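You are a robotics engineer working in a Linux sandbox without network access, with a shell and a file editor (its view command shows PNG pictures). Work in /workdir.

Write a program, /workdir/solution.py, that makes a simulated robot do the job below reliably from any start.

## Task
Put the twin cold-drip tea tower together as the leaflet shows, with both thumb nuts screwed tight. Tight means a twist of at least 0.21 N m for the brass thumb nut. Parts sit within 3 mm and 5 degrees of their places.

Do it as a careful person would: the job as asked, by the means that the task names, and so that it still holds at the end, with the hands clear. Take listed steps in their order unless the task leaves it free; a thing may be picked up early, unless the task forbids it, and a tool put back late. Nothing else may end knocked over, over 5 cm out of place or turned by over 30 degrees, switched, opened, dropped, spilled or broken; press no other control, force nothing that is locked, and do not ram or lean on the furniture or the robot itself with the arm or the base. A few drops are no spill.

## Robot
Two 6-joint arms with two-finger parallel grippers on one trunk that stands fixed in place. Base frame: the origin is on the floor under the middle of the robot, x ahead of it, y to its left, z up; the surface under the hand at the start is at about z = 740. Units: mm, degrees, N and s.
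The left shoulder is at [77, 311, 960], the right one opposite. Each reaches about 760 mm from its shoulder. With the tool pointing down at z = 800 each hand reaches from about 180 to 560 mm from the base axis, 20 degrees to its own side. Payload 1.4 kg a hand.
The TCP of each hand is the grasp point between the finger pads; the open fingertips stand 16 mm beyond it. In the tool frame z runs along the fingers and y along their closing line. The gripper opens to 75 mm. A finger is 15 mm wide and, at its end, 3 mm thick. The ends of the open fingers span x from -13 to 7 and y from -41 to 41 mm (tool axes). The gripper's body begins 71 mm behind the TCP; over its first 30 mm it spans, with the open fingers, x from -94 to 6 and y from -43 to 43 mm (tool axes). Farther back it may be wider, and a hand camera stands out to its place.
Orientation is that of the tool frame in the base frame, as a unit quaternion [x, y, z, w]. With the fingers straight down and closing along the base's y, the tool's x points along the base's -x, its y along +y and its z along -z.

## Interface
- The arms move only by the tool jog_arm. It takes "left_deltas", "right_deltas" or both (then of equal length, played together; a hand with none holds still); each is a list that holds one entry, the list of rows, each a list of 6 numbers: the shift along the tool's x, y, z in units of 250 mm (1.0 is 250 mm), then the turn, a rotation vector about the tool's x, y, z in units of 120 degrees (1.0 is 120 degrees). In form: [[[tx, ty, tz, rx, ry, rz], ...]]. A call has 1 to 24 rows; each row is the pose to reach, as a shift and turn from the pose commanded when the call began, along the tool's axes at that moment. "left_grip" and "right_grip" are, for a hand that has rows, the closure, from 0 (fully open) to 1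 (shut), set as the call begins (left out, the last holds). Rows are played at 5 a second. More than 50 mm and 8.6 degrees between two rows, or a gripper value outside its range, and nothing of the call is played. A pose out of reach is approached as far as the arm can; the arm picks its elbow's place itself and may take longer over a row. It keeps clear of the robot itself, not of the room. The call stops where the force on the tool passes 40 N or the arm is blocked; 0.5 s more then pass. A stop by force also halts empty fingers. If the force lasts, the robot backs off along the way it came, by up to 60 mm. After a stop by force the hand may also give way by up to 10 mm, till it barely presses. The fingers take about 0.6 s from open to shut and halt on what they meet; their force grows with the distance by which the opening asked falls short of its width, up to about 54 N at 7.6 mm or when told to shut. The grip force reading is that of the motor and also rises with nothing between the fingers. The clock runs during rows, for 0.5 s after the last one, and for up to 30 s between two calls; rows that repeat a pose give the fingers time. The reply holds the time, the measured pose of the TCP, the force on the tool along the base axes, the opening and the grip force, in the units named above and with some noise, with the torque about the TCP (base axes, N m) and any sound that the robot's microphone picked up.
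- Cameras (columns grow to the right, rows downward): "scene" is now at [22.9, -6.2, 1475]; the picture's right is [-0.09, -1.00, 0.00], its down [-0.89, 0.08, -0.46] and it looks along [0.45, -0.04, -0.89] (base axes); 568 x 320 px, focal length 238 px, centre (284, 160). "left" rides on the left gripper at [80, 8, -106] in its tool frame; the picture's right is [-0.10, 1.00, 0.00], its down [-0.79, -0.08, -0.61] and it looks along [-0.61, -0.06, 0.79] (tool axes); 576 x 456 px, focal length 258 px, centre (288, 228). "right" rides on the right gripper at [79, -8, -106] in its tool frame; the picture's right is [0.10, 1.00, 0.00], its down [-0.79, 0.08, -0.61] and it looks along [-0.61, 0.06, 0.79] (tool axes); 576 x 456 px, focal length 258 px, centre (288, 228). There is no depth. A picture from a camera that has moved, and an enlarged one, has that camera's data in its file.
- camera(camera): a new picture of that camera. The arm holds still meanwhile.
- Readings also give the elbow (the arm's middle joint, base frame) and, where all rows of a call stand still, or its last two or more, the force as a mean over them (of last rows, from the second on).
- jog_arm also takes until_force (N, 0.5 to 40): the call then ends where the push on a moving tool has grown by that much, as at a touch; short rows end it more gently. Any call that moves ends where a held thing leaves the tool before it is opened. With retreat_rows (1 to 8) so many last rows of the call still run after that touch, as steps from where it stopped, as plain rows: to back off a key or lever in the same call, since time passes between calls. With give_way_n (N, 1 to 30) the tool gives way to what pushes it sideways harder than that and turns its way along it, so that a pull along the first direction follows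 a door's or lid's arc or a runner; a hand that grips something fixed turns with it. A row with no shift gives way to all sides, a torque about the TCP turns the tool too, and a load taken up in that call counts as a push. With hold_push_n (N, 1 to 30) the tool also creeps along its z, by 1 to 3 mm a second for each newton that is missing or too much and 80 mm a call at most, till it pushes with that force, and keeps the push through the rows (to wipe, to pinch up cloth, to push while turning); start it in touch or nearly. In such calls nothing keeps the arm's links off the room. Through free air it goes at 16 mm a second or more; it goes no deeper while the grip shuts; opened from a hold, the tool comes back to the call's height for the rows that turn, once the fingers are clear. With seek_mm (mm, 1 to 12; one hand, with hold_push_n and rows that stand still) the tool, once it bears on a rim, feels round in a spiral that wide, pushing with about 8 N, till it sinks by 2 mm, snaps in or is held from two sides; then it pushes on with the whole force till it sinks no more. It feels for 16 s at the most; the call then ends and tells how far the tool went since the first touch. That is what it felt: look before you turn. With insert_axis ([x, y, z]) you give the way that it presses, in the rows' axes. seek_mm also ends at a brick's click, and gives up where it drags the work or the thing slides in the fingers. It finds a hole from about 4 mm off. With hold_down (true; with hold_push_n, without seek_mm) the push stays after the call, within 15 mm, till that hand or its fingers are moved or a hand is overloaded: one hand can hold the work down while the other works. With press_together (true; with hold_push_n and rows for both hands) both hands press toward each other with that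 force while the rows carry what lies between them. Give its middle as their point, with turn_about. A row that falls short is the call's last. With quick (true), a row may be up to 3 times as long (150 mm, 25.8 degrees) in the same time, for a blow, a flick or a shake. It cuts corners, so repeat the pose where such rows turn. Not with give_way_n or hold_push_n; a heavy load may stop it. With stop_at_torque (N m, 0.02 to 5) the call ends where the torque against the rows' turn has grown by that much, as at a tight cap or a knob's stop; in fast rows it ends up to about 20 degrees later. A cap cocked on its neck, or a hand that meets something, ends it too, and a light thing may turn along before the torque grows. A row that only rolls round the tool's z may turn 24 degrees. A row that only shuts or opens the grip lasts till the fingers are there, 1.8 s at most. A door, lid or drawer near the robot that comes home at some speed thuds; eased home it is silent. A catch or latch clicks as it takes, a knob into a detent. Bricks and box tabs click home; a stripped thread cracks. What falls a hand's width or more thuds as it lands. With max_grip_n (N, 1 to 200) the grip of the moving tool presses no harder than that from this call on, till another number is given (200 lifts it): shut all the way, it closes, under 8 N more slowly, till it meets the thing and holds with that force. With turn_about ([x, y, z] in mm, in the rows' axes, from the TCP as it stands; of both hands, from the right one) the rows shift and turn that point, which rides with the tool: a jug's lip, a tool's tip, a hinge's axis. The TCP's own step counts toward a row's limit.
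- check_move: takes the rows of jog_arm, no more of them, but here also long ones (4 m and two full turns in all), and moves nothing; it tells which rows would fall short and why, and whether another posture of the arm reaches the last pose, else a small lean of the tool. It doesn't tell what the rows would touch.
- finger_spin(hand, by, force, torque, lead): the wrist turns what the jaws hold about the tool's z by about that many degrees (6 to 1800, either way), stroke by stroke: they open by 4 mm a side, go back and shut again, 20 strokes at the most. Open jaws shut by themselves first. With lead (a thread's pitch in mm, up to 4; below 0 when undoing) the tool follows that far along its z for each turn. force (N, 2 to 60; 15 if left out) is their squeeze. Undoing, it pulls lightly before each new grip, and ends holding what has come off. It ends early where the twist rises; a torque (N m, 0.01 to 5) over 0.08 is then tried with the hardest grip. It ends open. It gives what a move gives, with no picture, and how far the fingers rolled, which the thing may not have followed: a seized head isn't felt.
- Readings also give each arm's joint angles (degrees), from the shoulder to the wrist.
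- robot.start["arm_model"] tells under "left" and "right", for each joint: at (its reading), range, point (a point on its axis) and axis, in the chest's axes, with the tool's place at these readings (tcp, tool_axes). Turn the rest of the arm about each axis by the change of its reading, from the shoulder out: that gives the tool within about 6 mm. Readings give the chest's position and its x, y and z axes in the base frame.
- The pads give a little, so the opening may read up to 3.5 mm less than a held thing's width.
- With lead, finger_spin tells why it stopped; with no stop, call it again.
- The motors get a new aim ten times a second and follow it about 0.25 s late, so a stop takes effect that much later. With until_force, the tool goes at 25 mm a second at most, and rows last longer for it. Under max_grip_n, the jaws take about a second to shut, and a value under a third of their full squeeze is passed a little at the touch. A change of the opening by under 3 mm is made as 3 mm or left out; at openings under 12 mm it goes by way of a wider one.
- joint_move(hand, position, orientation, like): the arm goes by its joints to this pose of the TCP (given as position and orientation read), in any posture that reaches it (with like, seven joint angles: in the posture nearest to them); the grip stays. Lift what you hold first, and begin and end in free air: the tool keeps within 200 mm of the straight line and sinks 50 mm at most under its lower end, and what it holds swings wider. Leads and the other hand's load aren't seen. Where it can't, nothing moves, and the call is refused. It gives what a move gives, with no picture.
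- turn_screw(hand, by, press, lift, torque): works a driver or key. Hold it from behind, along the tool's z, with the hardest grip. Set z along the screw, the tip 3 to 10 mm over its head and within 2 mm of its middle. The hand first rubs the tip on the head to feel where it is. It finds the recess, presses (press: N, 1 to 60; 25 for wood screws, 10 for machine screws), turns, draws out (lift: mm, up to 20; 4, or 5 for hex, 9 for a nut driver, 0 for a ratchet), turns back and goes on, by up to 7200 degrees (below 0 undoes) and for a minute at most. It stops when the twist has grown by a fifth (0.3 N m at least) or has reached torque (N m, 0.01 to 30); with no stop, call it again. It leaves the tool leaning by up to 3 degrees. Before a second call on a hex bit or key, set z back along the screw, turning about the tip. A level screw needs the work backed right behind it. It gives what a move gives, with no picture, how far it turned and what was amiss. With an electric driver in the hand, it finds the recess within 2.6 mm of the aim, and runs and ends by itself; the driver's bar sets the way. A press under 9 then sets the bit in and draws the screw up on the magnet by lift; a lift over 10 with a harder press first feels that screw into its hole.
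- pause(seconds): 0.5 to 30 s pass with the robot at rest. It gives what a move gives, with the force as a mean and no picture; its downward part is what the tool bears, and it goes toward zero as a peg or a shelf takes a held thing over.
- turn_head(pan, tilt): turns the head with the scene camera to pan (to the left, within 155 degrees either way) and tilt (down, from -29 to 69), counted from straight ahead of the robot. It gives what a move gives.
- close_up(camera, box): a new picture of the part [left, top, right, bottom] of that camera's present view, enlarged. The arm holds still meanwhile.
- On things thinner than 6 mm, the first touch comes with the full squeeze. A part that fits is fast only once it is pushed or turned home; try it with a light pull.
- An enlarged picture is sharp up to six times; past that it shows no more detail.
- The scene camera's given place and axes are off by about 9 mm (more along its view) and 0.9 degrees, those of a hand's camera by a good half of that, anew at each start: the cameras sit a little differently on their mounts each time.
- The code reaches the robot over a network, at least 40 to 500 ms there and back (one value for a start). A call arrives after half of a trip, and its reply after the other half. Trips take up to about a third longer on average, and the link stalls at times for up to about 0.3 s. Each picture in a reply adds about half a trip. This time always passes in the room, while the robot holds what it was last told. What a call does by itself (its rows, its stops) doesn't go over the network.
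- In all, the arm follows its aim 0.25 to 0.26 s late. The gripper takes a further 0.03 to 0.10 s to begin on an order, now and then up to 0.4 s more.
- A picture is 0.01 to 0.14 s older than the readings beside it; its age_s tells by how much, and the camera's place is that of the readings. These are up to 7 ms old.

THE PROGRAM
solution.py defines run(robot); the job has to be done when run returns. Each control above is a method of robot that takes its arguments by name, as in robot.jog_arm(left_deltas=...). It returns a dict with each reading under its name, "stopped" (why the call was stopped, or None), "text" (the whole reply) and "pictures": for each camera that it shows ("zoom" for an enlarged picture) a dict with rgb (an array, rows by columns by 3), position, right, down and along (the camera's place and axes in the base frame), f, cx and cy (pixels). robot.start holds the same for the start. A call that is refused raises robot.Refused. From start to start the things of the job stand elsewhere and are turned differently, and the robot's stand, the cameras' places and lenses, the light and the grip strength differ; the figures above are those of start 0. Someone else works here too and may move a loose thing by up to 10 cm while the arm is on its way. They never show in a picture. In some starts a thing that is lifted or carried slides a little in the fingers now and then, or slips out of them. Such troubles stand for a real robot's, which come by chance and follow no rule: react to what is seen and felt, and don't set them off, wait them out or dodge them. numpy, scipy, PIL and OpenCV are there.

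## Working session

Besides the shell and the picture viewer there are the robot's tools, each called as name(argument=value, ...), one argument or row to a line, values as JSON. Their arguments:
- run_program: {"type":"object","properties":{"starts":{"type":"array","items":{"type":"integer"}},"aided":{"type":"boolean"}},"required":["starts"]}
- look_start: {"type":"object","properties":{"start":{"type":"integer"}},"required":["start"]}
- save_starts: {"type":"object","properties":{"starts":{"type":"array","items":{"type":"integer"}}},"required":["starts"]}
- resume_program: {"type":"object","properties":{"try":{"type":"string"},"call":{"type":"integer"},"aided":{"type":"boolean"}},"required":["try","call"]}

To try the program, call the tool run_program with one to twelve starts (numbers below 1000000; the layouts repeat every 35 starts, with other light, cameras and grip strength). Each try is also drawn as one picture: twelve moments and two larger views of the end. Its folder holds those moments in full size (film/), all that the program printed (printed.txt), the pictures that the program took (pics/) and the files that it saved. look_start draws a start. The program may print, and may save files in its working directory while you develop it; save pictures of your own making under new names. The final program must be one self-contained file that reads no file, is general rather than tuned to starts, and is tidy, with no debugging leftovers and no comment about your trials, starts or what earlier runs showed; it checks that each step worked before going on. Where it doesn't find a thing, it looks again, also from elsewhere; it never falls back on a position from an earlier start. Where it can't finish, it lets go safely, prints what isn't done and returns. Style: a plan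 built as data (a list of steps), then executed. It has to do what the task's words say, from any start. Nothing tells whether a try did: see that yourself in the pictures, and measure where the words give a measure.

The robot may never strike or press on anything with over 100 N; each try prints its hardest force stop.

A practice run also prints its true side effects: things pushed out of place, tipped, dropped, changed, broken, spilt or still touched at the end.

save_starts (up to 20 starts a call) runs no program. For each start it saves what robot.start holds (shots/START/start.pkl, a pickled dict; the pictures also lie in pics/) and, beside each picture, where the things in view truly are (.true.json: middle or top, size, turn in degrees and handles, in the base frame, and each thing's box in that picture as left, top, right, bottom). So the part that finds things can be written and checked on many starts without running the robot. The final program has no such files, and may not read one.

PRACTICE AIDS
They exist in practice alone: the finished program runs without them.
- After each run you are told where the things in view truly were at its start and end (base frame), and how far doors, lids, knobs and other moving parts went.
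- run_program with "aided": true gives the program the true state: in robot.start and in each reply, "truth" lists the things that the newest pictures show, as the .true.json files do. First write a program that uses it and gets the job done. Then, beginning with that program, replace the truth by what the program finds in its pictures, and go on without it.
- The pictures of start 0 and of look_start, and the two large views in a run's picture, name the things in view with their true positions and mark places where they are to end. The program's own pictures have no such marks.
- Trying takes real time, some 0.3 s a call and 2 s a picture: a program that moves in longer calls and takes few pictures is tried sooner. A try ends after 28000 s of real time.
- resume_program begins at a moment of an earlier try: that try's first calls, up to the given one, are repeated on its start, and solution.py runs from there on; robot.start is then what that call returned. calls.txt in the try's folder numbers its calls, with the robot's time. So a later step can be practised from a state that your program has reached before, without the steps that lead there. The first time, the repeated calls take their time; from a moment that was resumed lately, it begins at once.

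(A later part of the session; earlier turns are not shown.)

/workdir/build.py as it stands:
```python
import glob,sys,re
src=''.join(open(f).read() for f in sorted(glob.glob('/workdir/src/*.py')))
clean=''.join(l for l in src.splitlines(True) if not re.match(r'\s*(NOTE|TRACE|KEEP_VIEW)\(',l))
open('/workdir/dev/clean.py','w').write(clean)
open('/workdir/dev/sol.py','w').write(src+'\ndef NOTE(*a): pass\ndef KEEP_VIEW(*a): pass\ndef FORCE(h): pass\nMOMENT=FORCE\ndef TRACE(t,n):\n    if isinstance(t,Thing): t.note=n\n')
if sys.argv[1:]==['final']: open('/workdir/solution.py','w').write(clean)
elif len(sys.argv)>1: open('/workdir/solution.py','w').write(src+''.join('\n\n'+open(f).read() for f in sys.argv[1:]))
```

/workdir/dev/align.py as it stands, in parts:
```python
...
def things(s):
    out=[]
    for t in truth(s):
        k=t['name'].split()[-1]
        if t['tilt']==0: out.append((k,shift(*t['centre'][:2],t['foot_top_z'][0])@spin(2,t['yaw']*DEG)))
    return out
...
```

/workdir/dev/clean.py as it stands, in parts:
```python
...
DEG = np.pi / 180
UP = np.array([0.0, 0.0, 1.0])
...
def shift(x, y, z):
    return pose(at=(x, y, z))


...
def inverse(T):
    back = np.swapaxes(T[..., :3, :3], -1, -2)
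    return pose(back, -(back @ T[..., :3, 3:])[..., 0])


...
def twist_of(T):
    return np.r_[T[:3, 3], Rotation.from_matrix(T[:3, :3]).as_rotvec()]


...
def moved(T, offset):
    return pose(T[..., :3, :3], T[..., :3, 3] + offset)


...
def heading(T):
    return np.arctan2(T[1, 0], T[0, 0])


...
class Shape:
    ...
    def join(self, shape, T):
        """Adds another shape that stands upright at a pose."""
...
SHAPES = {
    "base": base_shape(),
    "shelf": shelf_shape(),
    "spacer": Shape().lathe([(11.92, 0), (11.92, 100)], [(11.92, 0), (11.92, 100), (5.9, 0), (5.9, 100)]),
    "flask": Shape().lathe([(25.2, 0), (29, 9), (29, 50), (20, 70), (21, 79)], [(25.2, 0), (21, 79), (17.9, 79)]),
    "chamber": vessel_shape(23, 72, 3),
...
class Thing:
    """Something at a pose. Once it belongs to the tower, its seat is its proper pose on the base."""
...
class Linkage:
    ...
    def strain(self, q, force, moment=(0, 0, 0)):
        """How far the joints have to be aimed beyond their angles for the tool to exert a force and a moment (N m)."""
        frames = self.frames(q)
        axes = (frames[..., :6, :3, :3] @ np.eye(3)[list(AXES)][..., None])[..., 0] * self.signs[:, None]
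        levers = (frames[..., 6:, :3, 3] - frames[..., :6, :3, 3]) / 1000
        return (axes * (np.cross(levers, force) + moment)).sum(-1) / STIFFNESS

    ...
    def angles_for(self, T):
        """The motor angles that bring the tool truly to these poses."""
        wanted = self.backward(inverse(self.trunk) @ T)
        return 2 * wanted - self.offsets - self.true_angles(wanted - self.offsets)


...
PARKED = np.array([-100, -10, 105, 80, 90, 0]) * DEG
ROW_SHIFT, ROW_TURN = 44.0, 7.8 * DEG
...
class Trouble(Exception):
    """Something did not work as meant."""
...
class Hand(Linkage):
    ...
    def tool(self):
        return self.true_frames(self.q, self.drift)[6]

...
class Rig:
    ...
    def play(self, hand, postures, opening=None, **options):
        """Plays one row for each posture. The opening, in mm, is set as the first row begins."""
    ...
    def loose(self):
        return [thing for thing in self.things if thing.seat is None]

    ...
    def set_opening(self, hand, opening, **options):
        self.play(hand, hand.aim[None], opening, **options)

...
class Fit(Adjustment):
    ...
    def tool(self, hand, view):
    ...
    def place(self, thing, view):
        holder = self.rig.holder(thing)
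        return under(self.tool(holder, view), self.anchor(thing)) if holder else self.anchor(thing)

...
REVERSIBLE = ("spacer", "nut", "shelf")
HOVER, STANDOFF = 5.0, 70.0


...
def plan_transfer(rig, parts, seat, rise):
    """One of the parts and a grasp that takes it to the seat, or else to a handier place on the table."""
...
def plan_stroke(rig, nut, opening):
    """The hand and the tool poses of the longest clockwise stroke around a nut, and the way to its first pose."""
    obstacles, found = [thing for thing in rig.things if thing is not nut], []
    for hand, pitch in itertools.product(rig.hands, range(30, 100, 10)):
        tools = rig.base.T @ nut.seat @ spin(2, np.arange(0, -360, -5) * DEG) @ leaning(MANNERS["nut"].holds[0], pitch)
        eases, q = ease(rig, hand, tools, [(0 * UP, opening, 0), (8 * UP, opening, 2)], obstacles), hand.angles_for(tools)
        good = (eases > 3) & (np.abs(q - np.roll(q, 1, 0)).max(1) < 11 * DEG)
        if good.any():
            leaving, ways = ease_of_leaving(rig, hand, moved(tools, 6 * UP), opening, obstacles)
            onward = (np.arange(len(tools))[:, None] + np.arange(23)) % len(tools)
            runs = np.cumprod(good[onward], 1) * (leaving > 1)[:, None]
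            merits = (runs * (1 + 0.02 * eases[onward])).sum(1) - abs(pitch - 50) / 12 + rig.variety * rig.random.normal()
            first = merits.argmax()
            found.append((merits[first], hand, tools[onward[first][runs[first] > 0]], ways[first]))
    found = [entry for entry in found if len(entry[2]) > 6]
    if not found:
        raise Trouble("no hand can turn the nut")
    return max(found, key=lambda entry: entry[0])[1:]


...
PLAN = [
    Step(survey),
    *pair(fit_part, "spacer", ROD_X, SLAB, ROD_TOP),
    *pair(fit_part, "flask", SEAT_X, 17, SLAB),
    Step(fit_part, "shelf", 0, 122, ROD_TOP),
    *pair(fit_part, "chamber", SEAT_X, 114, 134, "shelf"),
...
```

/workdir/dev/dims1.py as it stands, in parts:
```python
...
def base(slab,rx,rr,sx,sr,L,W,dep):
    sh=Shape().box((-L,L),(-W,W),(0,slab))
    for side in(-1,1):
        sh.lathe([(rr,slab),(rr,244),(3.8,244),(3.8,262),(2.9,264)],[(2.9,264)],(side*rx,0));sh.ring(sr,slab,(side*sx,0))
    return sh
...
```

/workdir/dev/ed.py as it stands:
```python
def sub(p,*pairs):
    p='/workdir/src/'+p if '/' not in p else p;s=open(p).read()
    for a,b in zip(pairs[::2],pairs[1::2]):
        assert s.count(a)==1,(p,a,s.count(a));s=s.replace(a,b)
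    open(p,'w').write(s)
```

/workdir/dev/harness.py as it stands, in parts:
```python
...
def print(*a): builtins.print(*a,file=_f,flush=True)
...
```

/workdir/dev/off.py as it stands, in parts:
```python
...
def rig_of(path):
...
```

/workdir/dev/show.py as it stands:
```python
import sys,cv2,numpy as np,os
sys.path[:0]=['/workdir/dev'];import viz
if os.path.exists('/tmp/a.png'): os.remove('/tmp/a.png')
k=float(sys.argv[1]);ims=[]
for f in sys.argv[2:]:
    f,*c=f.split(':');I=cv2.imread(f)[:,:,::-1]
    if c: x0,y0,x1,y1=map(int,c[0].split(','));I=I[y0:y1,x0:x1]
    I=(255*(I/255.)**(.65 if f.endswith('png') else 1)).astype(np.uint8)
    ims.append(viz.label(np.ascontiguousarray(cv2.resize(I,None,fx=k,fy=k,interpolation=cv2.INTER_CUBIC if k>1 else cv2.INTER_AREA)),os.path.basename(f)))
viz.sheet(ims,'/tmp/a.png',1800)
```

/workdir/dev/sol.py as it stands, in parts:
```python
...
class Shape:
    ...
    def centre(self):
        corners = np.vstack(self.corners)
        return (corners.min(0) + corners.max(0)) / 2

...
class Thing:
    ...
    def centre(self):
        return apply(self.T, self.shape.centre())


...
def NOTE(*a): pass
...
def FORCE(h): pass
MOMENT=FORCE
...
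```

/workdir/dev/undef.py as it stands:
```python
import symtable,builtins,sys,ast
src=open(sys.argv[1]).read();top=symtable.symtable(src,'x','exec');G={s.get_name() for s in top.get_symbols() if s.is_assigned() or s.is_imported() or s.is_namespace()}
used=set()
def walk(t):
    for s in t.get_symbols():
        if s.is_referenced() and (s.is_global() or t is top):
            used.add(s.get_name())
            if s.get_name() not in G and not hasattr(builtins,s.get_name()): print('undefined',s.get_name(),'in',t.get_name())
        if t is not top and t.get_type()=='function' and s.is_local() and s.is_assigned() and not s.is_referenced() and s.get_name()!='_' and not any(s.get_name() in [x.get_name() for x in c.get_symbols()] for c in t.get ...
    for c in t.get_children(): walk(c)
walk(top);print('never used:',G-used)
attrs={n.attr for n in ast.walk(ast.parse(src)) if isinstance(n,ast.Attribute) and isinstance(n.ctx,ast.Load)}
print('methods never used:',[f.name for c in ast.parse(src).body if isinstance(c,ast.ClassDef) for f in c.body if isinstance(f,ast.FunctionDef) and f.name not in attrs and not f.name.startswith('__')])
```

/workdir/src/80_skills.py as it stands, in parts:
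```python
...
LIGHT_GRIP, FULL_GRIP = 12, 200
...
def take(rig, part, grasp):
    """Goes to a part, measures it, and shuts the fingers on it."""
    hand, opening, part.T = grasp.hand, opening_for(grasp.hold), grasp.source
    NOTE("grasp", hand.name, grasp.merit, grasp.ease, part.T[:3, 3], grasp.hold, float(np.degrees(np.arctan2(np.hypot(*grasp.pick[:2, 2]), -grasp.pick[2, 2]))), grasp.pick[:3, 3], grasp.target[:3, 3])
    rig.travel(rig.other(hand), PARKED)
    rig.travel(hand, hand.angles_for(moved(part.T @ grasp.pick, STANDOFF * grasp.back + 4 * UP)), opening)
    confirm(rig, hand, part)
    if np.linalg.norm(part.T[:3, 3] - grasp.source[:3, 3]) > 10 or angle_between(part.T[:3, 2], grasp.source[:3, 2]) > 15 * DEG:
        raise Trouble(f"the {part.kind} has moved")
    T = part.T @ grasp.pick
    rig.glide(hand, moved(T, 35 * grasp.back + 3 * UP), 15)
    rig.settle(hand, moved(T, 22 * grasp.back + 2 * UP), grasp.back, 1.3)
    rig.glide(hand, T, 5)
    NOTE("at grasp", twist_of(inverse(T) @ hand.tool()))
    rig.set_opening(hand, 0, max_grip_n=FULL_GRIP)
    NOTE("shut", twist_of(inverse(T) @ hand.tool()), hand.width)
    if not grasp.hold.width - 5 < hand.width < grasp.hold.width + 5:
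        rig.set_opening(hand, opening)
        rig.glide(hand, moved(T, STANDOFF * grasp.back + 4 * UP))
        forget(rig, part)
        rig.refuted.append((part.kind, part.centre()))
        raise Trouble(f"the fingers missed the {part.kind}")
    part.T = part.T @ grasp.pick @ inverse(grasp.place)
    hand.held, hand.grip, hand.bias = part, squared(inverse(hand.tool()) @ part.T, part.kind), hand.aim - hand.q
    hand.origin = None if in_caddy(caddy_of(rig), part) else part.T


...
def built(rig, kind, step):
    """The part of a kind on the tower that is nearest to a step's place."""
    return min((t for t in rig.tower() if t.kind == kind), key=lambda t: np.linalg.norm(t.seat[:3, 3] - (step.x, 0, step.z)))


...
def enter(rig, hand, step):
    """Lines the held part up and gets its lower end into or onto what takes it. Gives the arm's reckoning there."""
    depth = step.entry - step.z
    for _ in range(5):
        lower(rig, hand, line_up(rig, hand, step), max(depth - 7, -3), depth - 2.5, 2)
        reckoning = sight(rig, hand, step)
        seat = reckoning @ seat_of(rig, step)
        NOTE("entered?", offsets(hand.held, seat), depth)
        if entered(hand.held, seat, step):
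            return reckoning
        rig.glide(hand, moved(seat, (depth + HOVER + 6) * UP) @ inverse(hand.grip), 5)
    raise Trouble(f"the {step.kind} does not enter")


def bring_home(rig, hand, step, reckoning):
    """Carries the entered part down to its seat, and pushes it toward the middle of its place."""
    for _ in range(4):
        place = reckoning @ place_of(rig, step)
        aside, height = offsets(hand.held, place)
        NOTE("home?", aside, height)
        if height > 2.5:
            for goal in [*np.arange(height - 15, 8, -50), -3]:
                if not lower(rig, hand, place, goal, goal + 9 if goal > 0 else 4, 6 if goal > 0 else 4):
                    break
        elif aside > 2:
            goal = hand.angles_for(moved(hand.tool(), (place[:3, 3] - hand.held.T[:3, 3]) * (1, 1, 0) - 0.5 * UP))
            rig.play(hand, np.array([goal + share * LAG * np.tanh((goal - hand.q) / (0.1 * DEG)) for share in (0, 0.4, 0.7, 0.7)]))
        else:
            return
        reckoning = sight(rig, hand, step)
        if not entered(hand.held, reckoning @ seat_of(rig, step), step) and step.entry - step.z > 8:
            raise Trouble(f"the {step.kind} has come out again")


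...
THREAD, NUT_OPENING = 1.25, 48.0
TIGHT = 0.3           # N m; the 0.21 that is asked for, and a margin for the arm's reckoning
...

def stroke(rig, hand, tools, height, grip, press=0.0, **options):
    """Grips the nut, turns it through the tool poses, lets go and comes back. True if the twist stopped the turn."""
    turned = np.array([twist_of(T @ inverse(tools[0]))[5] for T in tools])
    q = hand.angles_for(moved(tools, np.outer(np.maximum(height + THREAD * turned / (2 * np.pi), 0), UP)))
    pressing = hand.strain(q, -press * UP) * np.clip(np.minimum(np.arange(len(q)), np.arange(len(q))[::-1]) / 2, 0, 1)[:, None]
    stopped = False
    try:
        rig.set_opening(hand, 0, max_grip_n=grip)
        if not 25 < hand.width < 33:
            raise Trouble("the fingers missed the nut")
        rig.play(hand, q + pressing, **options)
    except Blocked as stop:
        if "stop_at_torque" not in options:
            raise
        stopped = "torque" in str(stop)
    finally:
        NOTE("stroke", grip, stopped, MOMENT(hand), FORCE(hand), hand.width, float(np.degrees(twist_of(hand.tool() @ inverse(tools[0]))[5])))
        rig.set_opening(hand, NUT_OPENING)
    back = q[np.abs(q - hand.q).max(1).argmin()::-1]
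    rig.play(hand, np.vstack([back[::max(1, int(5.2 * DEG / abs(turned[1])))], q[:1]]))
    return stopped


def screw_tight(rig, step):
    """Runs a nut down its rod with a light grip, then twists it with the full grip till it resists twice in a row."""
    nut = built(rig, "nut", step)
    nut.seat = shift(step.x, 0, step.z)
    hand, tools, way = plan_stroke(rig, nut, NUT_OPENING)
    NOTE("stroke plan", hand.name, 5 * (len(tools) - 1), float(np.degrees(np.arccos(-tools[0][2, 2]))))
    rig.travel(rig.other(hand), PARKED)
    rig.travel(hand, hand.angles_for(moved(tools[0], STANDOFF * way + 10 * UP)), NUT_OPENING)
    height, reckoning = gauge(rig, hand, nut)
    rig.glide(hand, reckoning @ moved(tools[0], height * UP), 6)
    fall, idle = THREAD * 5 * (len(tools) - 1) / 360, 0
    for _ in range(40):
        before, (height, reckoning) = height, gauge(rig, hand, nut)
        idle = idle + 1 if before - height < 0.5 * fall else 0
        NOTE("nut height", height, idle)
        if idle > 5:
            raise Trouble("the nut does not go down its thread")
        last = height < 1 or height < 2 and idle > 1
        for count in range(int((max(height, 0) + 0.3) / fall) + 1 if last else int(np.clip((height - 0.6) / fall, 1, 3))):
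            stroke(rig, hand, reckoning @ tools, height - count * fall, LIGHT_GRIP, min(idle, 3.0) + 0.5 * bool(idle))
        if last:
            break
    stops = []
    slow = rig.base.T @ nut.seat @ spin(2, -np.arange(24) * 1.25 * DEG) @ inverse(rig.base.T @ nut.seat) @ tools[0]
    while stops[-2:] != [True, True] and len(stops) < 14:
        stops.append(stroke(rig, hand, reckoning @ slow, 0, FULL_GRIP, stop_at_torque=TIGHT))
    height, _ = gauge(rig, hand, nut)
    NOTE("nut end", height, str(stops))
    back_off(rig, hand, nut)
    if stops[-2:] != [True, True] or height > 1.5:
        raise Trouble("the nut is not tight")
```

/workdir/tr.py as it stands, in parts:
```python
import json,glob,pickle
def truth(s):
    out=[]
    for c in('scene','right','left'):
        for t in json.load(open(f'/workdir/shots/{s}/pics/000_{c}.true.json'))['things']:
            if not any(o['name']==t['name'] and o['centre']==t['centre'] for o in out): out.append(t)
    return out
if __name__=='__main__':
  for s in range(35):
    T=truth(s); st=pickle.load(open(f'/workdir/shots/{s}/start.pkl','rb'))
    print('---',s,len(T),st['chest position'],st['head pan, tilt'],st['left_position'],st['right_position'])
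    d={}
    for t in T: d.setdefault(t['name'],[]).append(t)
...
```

```bash
cd /workdir; sed -n '716,735p' runs/027_start70/calls.txt | cut -c1-140; python3 - <<'E'
import sys;sys.path[:0]=['dev']
from ed import sub
s=open('src/80_skills.py').read()
a=s.index('def stroke(rig');b=s.index('def screw_tight')
s=s[:a]+'''def stroke(rig, hand, tools, height, press=0.0, **options):
    """Grips the nut, turns it through the tool poses, lets go and comes back. True if the twist stopped the turn."""
    turned, rows = np.array([twist_of(T @ inverse(tools[0]))[5] for T in tools]), np.arange(len(tools))
    q = hand.angles_for(moved(tools, np.outer(np.maximum(height + THREAD * turned / (2 * np.pi), 0), UP)))
    pressing, stop = hand.strain(q, -press * UP) * np.clip(np.minimum(rows, rows[::-1]) / 2, 0, 1)[:, None], None
    try:
        rig.play(hand, np.vstack([q[[0] * 4], q + pressing]), 0, **options)
    except Blocked as blocked:
        stop = blocked
    NOTE("stroke", str(stop), MOMENT(hand), FORCE(hand), hand.width, float(np.degrees(twist_of(hand.tool() @ inverse(tools[0]))[5])))
    gripped, back = 25 < hand.width < 33, q[np.abs(q - hand.q).max(1).argmin()::-max(1, int(ROW_TURN / abs(turned[1])))]
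    if stop:
        rig.set_opening(hand, NUT_OPENING)
    rig.play(hand, np.vstack([[hand.aim] * 3, back, q[:1]]), NUT_OPENING)
    if not gripped:
        raise Trouble("the fingers missed the nut")
    if stop and "stop_at_torque" not in options:
        raise stop
    return "torque" in str(stop)


'''+s[b:]
open('src/80_skills.py','w').write(s)
sub('80_skills.py','NOTE("stroke plan", hand.name, 5 * (len(tools) - 1)','NOTE("stroke plan", hand.name, STROKE_STEP * (len(tools) - 1)',
'THREAD * 5 * (len(tools) - 1) / 360','THREAD * STROKE_STEP * (len(tools) - 1) / 360',
'height - count * fall, LIGHT_GRIP, min(idle, 3.0) + 0.5 * bool(idle))','height - count * fall, min(idle, 3.0) + 0.5 * bool(idle), max_grip_n=LIGHT_GRIP)',
'np.arange(24) * 1.25 * DEG','np.arange(20) * 1.25 * DEG',
'''        stops.append(stroke(rig, hand, reckoning @ slow, 0, FULL_GRIP, stop_at_torque=TIGHT))''',
'''        rig.set_opening(hand, 0, max_grip_n=FULL_GRIP)
        stops.append(stroke(rig, hand, reckoning @ slow, 0, stop_at_torque=TIGHT))''',
'max(depth - 7, -3), depth - 2.5','max(depth - 7, 0), depth - 2.5',
'for goal in [*np.arange(height - 15, 8, -50), -3]:','for goal in [*np.arange(height - 15, 8, -50), 0]:',
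'goal + 9 if goal > 0 else 4, 6 if goal > 0 else 4)','goal + 9 if goal else 3.5, 6 if goal else 4)',
'elif aside > 2:','elif aside > 1.8 and step.kind != "nut":',
'* (1, 1, 0) - 0.5 * UP))','* (1, 1, 0)))')
sub('70_grasps.py','HOVER, STANDOFF = 5.0, 70.0','HOVER, STANDOFF = 5.0, 70.0\nSTROKE_STEP = 7.2     # degrees between the tool poses of a stroke around a nut',
'np.arange(0, -360, -5) * DEG','np.arange(0, -360, -STROKE_STEP) * DEG',
'max(1) < 11 * DEG)','max(1) < 15 * DEG)','+ np.arange(23))','+ np.arange(20))',
'merits = (runs * (1 + 0.02 * eases[onward])).sum(1) - abs','merits = (runs * (1.4 + 0.03 * eases[onward])).sum(1) - abs',
'if len(entry[2]) > 6]','if len(entry[2]) > 4]')
E
cat > dev/t_plan.py <<'E'
# dry run of the planner on surveyed rigs
from off import *
def pitch(T): return np.degrees(np.arctan2(np.hypot(*T[:2,2]),-T[2,2]))*np.sign(-T[2,0])
for run in sys.argv[1:]:
    rig=rig_of(sorted(glob.glob(run+'/ck_*'))[0]);o=[];t0=time.time()
    for h in rig.hands: h.q=h.aim=PARKED
    for st in PLAN[1:]:
        seat=shift(st.x,0,st.z);T=rig.base.T@seat
        if st.action is screw_tight:
            n=built(rig,'nut',st);n.seat=seat;n.T=T
            try: h,tools,w=plan_stroke(rig,n,NUT_OPENING);o.append('S:%s%d/%d'%(h.name[0],pitch(tools[0]),STROKE_STEP*(len(tools)-1)))
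            except Trouble: o.append('S:XXXX')
            continue
        c=[t for t in rig.loose() if t.kind==st.kind];w=st.kind[:2]
        if not c: p=Thing(SHAPES[st.kind],T,st.kind);rig.things.append(p);p.seat=seat;o.append(w+':none');continue
        p=c[0]
        try:
            for _ in range(4):
                p,g=plan_transfer(rig,c,T,st.entry-st.z+18);c=[p]
                w+=':%s%d%s/%.0f'%(g.hand.name[0],round(pitch(g.place)),'@%d'%round(abs(g.place[0,3]),-1) if st.kind=='shelf' else '',g.ease);p.T=g.target
                if g.target is T: break
        except Trouble: w+=':XXXX'
        o.append(w);p.T=T;p.seat=seat
    print(run[5:],int(run.split('start')[1])%35,rig.base.T[:2,3].astype(int),round(heading(rig.base.T)/DEG),' '.join(o),'%.0fs'%(time.time()-t0),flush=True)
E
export OPENBLAS_NUM_THREADS=1; python3 build.py; python3 dev/undef.py dev/clean.py; (python3 dev/t_plan.py runs/028_start10[5-9] runs/028_start110 > /tmp/a.txt 2>&1 &  python3 dev/t_plan.py runs/028_start11[1-6] > /tmp/b.txt 2>&1; wait); cat /tmp/a.txt /tmp/b.txt
```

```text
716 1638.6 s close_up
717 1643.3 s jog_arm
718 1643.8 s close_up
719 1647.0 s jog_arm
720 1652.5 s jog_arm
721 1654.3 s jog_arm
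722 1660.1 s jog_arm
723 1662.5 s jog_arm
724 1668.2 s jog_arm
725 1670.4 s jog_arm
726 1676.3 s jog_arm
727 1678.8 s jog_arm
728 1684.5 s jog_arm
729 1686.7 s jog_arm
730 1692.5 s jog_arm
731 1693.0 s close_up
732 1696.3 s jog_arm
733 1701.9 s jog_arm
734 1703.2 s jog_arm
735 1709.1 s jog_arm
unused angles in steps
unused frames in points
unused local in clearance
unused marks in rows_along
unused shape in resting_poses
unused lift in resting_poses
unused own in likeness
unused white in likeness
unused leeways in likeness
unused kinds in lacking
unused caddy in gather
unused things in look_closely
unused way in ease_of_leaving
unused points in confirm
unused height in line_up
never used: {'run'}
methods never used: ['doubt']
028_start105 0 [443   2] 141 sp:r60/5 sp:l60/5 fl:r40/12 fl:r40/12 sh:l48@80/8 ch:r50/12 ch:r50/12 fi:r30/12 fi:l20/12 sp:l60/5 sp:l30/5 sh:l52@0/8 nu:l80/11 nu:l80/11 S:r50/108 S:l49/136 ta:r40/12 ta:r-50/11:l40/12 li:l50/5 li:r50/5 ne:l80/11 ne:l80/11 49s
028_start106 1 [471  55] -105 sp:l60/5 sp:l60/5 fl:r40/12 fl:r50/9 sh:r56@130/5 ch:r40/12 ch:r60/12 fi:l30/12 fi:l40/12 sp:l40/5 sp:l50/5 sh:r56@30/8 nu:l80/11 nu:l80/11 S:l50/122 S:r50/122 ta:l40/12 ta:XXXX li:l50/5 li:r50/5 ne:l80/11 ne:l80/11 44s
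028_start107 2 [364 -24] -125 sp:l60/5 sp:l60/5 fl:r40/12 fl:r0/12 sh:r56@130/8 ch:r40/12 ch:r10/12 fi:r30/12 fi:r-20/11 sp:l30/5 sp:l40/5 sh:l-24@80/3:r52@0/8 nu:l80/11 nu:l80/11 S:l50/129 S:r40/136 ta:r40/12 ta:r30/12 li:r50/5 li:none ne:l80/11 ne:l80/11 53s
028_start108 3 [250 -34] 101 sp:l60/5 sp:r60/5 fl:r0/12 fl:r40/12 sh:l36@60/7 ch:r10/12 ch:XXXX fi:r30/12 fi:none sp:l40/5 sp:l30/5 sh:l48@0/8 nu:l80/11 nu:l80/11 S:r50/129 S:r50/129 ta:l40/12 ta:r30/12 li:r-10/12:l50/5 li:none ne:l80/11 ne:l80/11 55s
028_start109 4 [461  23] -105 sp:l60/5 sp:l60/5 fl:r40/12 fl:l50/12 sh:r56@130/7 ch:r40/12 ch:r-40/12 fi:l30/12 fi:l50/11 sp:l40/5 sp:l50/5 sh:l-28@80/4:r52@0/8 nu:l80/11 nu:l80/11 S:l50/129 S:r50/129 ta:l40/12 ta:r40/12 li:r50/5 li:r50/5 ne:l80/11 ne:l80/11 48s
028_start110 5 [388  25] 93 sp:l60/5 sp:l60/5 fl:l40/12 fl:r40/12 sh:l36@60/7 ch:l40/12 ch:r-40/4 fi:l30/12 fi:r30/12 sp:l50/5 sp:l30/5 sh:l40@0/7 nu:l80/11 nu:l80/11 S:r50/129 S:l49/136 ta:r40/12 ta:XXXX li:r50/5 li:r50/5 ne:l80/11 ne:l80/11 50s
028_start111 6 [443 -31] -132 sp:l60/5 sp:l60/5 fl:r50/12 fl:l40/12 sh:r64@130/9 ch:r40/12 ch:r20/12 fi:l30/12 fi:l30/12 sp:l50/5 sp:l50/5 sh:l0@0/8:r52@0/8 nu:l80/11 nu:l80/11 S:l50/100 S:r50/129 ta:r40/12 ta:r40/12 li:r50/5 li:r40/5 ne:l80/11 ne:l80/11 50s
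028_start112 7 [411 151] -178 sp:l60/5 sp:l60/5 fl:l40/12 fl:l70/10 sh:l36@60/7 ch:r50/12 ch:r60/12 fi:l30/12 fi:l30/12 sp:l40/5 sp:l30/5 sh:l32@30/7 nu:l80/11 nu:l80/11 S:l49/122 S:l40/129 ta:l40/12 ta:r50/12 li:l50/5 li:r50/5 ne:l80/11 ne:l80/11 41s
028_start113 8 [404 -38] 90 sp:l60/5 sp:l60/5 fl:r0/12 fl:r40/12 sh:r36@60/7 ch:r50/12 ch:r40/12 fi:l30/12 fi:r30/12 sp:l60/5 sp:l30/5 sh:l44@0/8 nu:l80/11 nu:l80/11 S:r49/129 S:l49/129 ta:r40/12 ta:l40/12 li:r50/5 li:r50/5 ne:l80/11 ne:l80/11 43s
028_start114 9 [488  57] -107 sp:l60/5 sp:l60/5 fl:r40/12 fl:l50/12 sh:r56@130/8 ch:r40/12 ch:r60/10 fi:l30/12 fi:l40/12 sp:l40/5 sp:l50/5 sh:r56@130/8 nu:l80/11 nu:l80/11 S:l50/115 S:r50/122 ta:l50/12 ta:r40/12 li:l50/5 li:r50/5 ne:l80/11 ne:l80/11 42s
028_start115 10 [348 -93] -103 sp:l60/5 sp:l60/5 fl:r40/12 fl:r0/12 sh:l48@80/8 ch:r40/12 ch:XXXX fi:r30/12 fi:r30/12 sp:l30/5 sp:l60/5 sh:r52@0/8 nu:l80/11 nu:l80/11 S:l50/129 S:r50/129 ta:r30/12 ta:r40/12 li:r50/5 li:r50/5 ne:l80/11 ne:l80/11 57s
028_start116 11 [464 -10] 93 sp:l60/5 sp:l60/5 fl:r0/12 fl:r40/12 sh:l0@0/9:l56@130/6 ch:r50/12 ch:r50/12 fi:l40/12 fi:r40/12 sp:l60/5 sp:l40/5 sh:l48@0/8 nu:l80/11 nu:l80/11 S:r49/122 S:l49/129 ta:r60/12 ta:l40/3 li:r50/5 li:r50/5 ne:l80/11 ne:l80/11 59s
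```

```bash
cd /workdir; export OPENBLAS_NUM_THREADS=1; cat > /tmp/q.py <<'E'
import sys;sys.path[:0]=['/workdir/dev']
from off import *
from tr import truth
for s,k in((106,'tank'),(108,'chamber'),(110,'tank'),(115,'chamber')):
    rig=rig_of(sorted(glob.glob('runs/028_start%d/ck_*'%s))[0])
    print(s,k,[(t.centre(),t.T[:3,2].round(2).tolist()) for t in rig.things if t.kind==k],[(t['centre'],t['tilt']) for t in truth(s%35) if k in t['name']])
E
python3 /tmp/q.py; ls runs/028_start106/v | head; python3 dev/show.py 0.62 runs/028_start106/v/*_map.jpg runs/028_start108/v/*_map.jpg  runs/028_start110/v/*_map.jpg runs/028_start115/v/*_map.jpg
```

```text
106 tank [(array([317.3,  55.6, 785.7]), [0.01, -0.0, 1.0]), (array([606.4,  53.4, 787. ]), [0.01, 0.0, 1.0])] [([607.0, 54.0, 786.0], 0)]
108 chamber [(array([ 499.9, -405.4,  774.2]), [-0.0, -0.0, 1.0]), (array([ 396.5, -610.3,  761.4]), [-0.01, -1.0, -0.0])] [([398.0, -605.0, 763.0], 90), ([499.0, -400.0, 776.0], 0)]
110 tank [(array([ 565.5, -384.3,  786. ]), [0.0, -0.01, 1.0]), (array([ 588.8, -165.9,  768. ]), [1.0, 0.08, 0.02])] [([589.0, -166.0, 768.0], 90)]
115 chamber [(array([ 605. , -432.3,  774.9]), [-0.0, 0.0, 1.0]), (array([ 539.8, -585.1,  762.8]), [0.0, -1.0, -0.01])] [([608.0, -430.0, 776.0], 0), ([544.0, -583.0, 763.0], 90)]
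0055_calibration.jpg
0055_calibration.pkl
0061_map.jpg
0061_map.pkl
0062_end.jpg
0062_end.pkl
```

View /tmp/a.png

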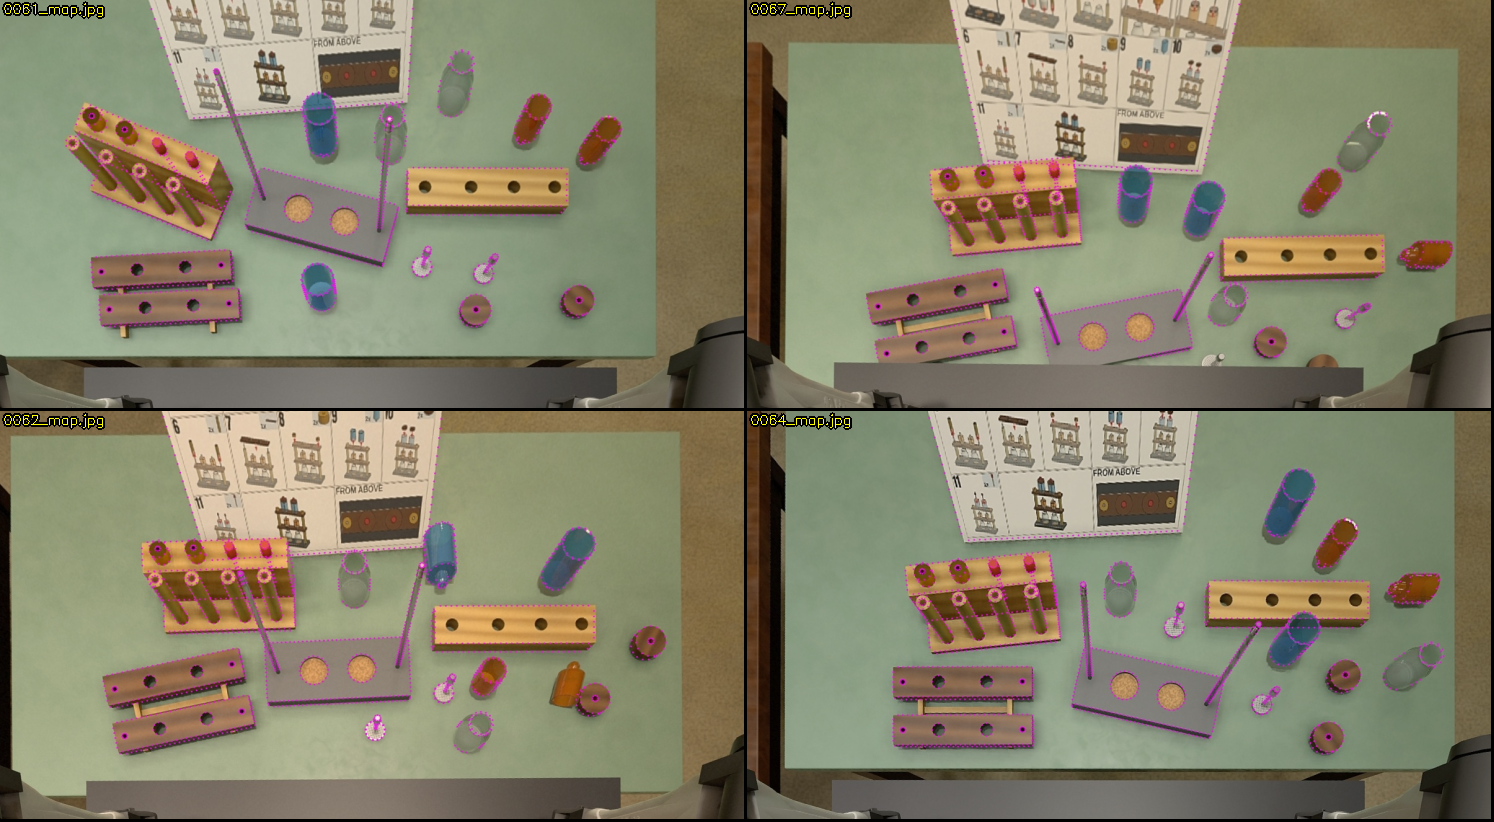

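```bash
cd /workdir; cat dev/x1.py; python3 build.py dev/harness.py dev/x1.py
```

```text
LAST=1
```

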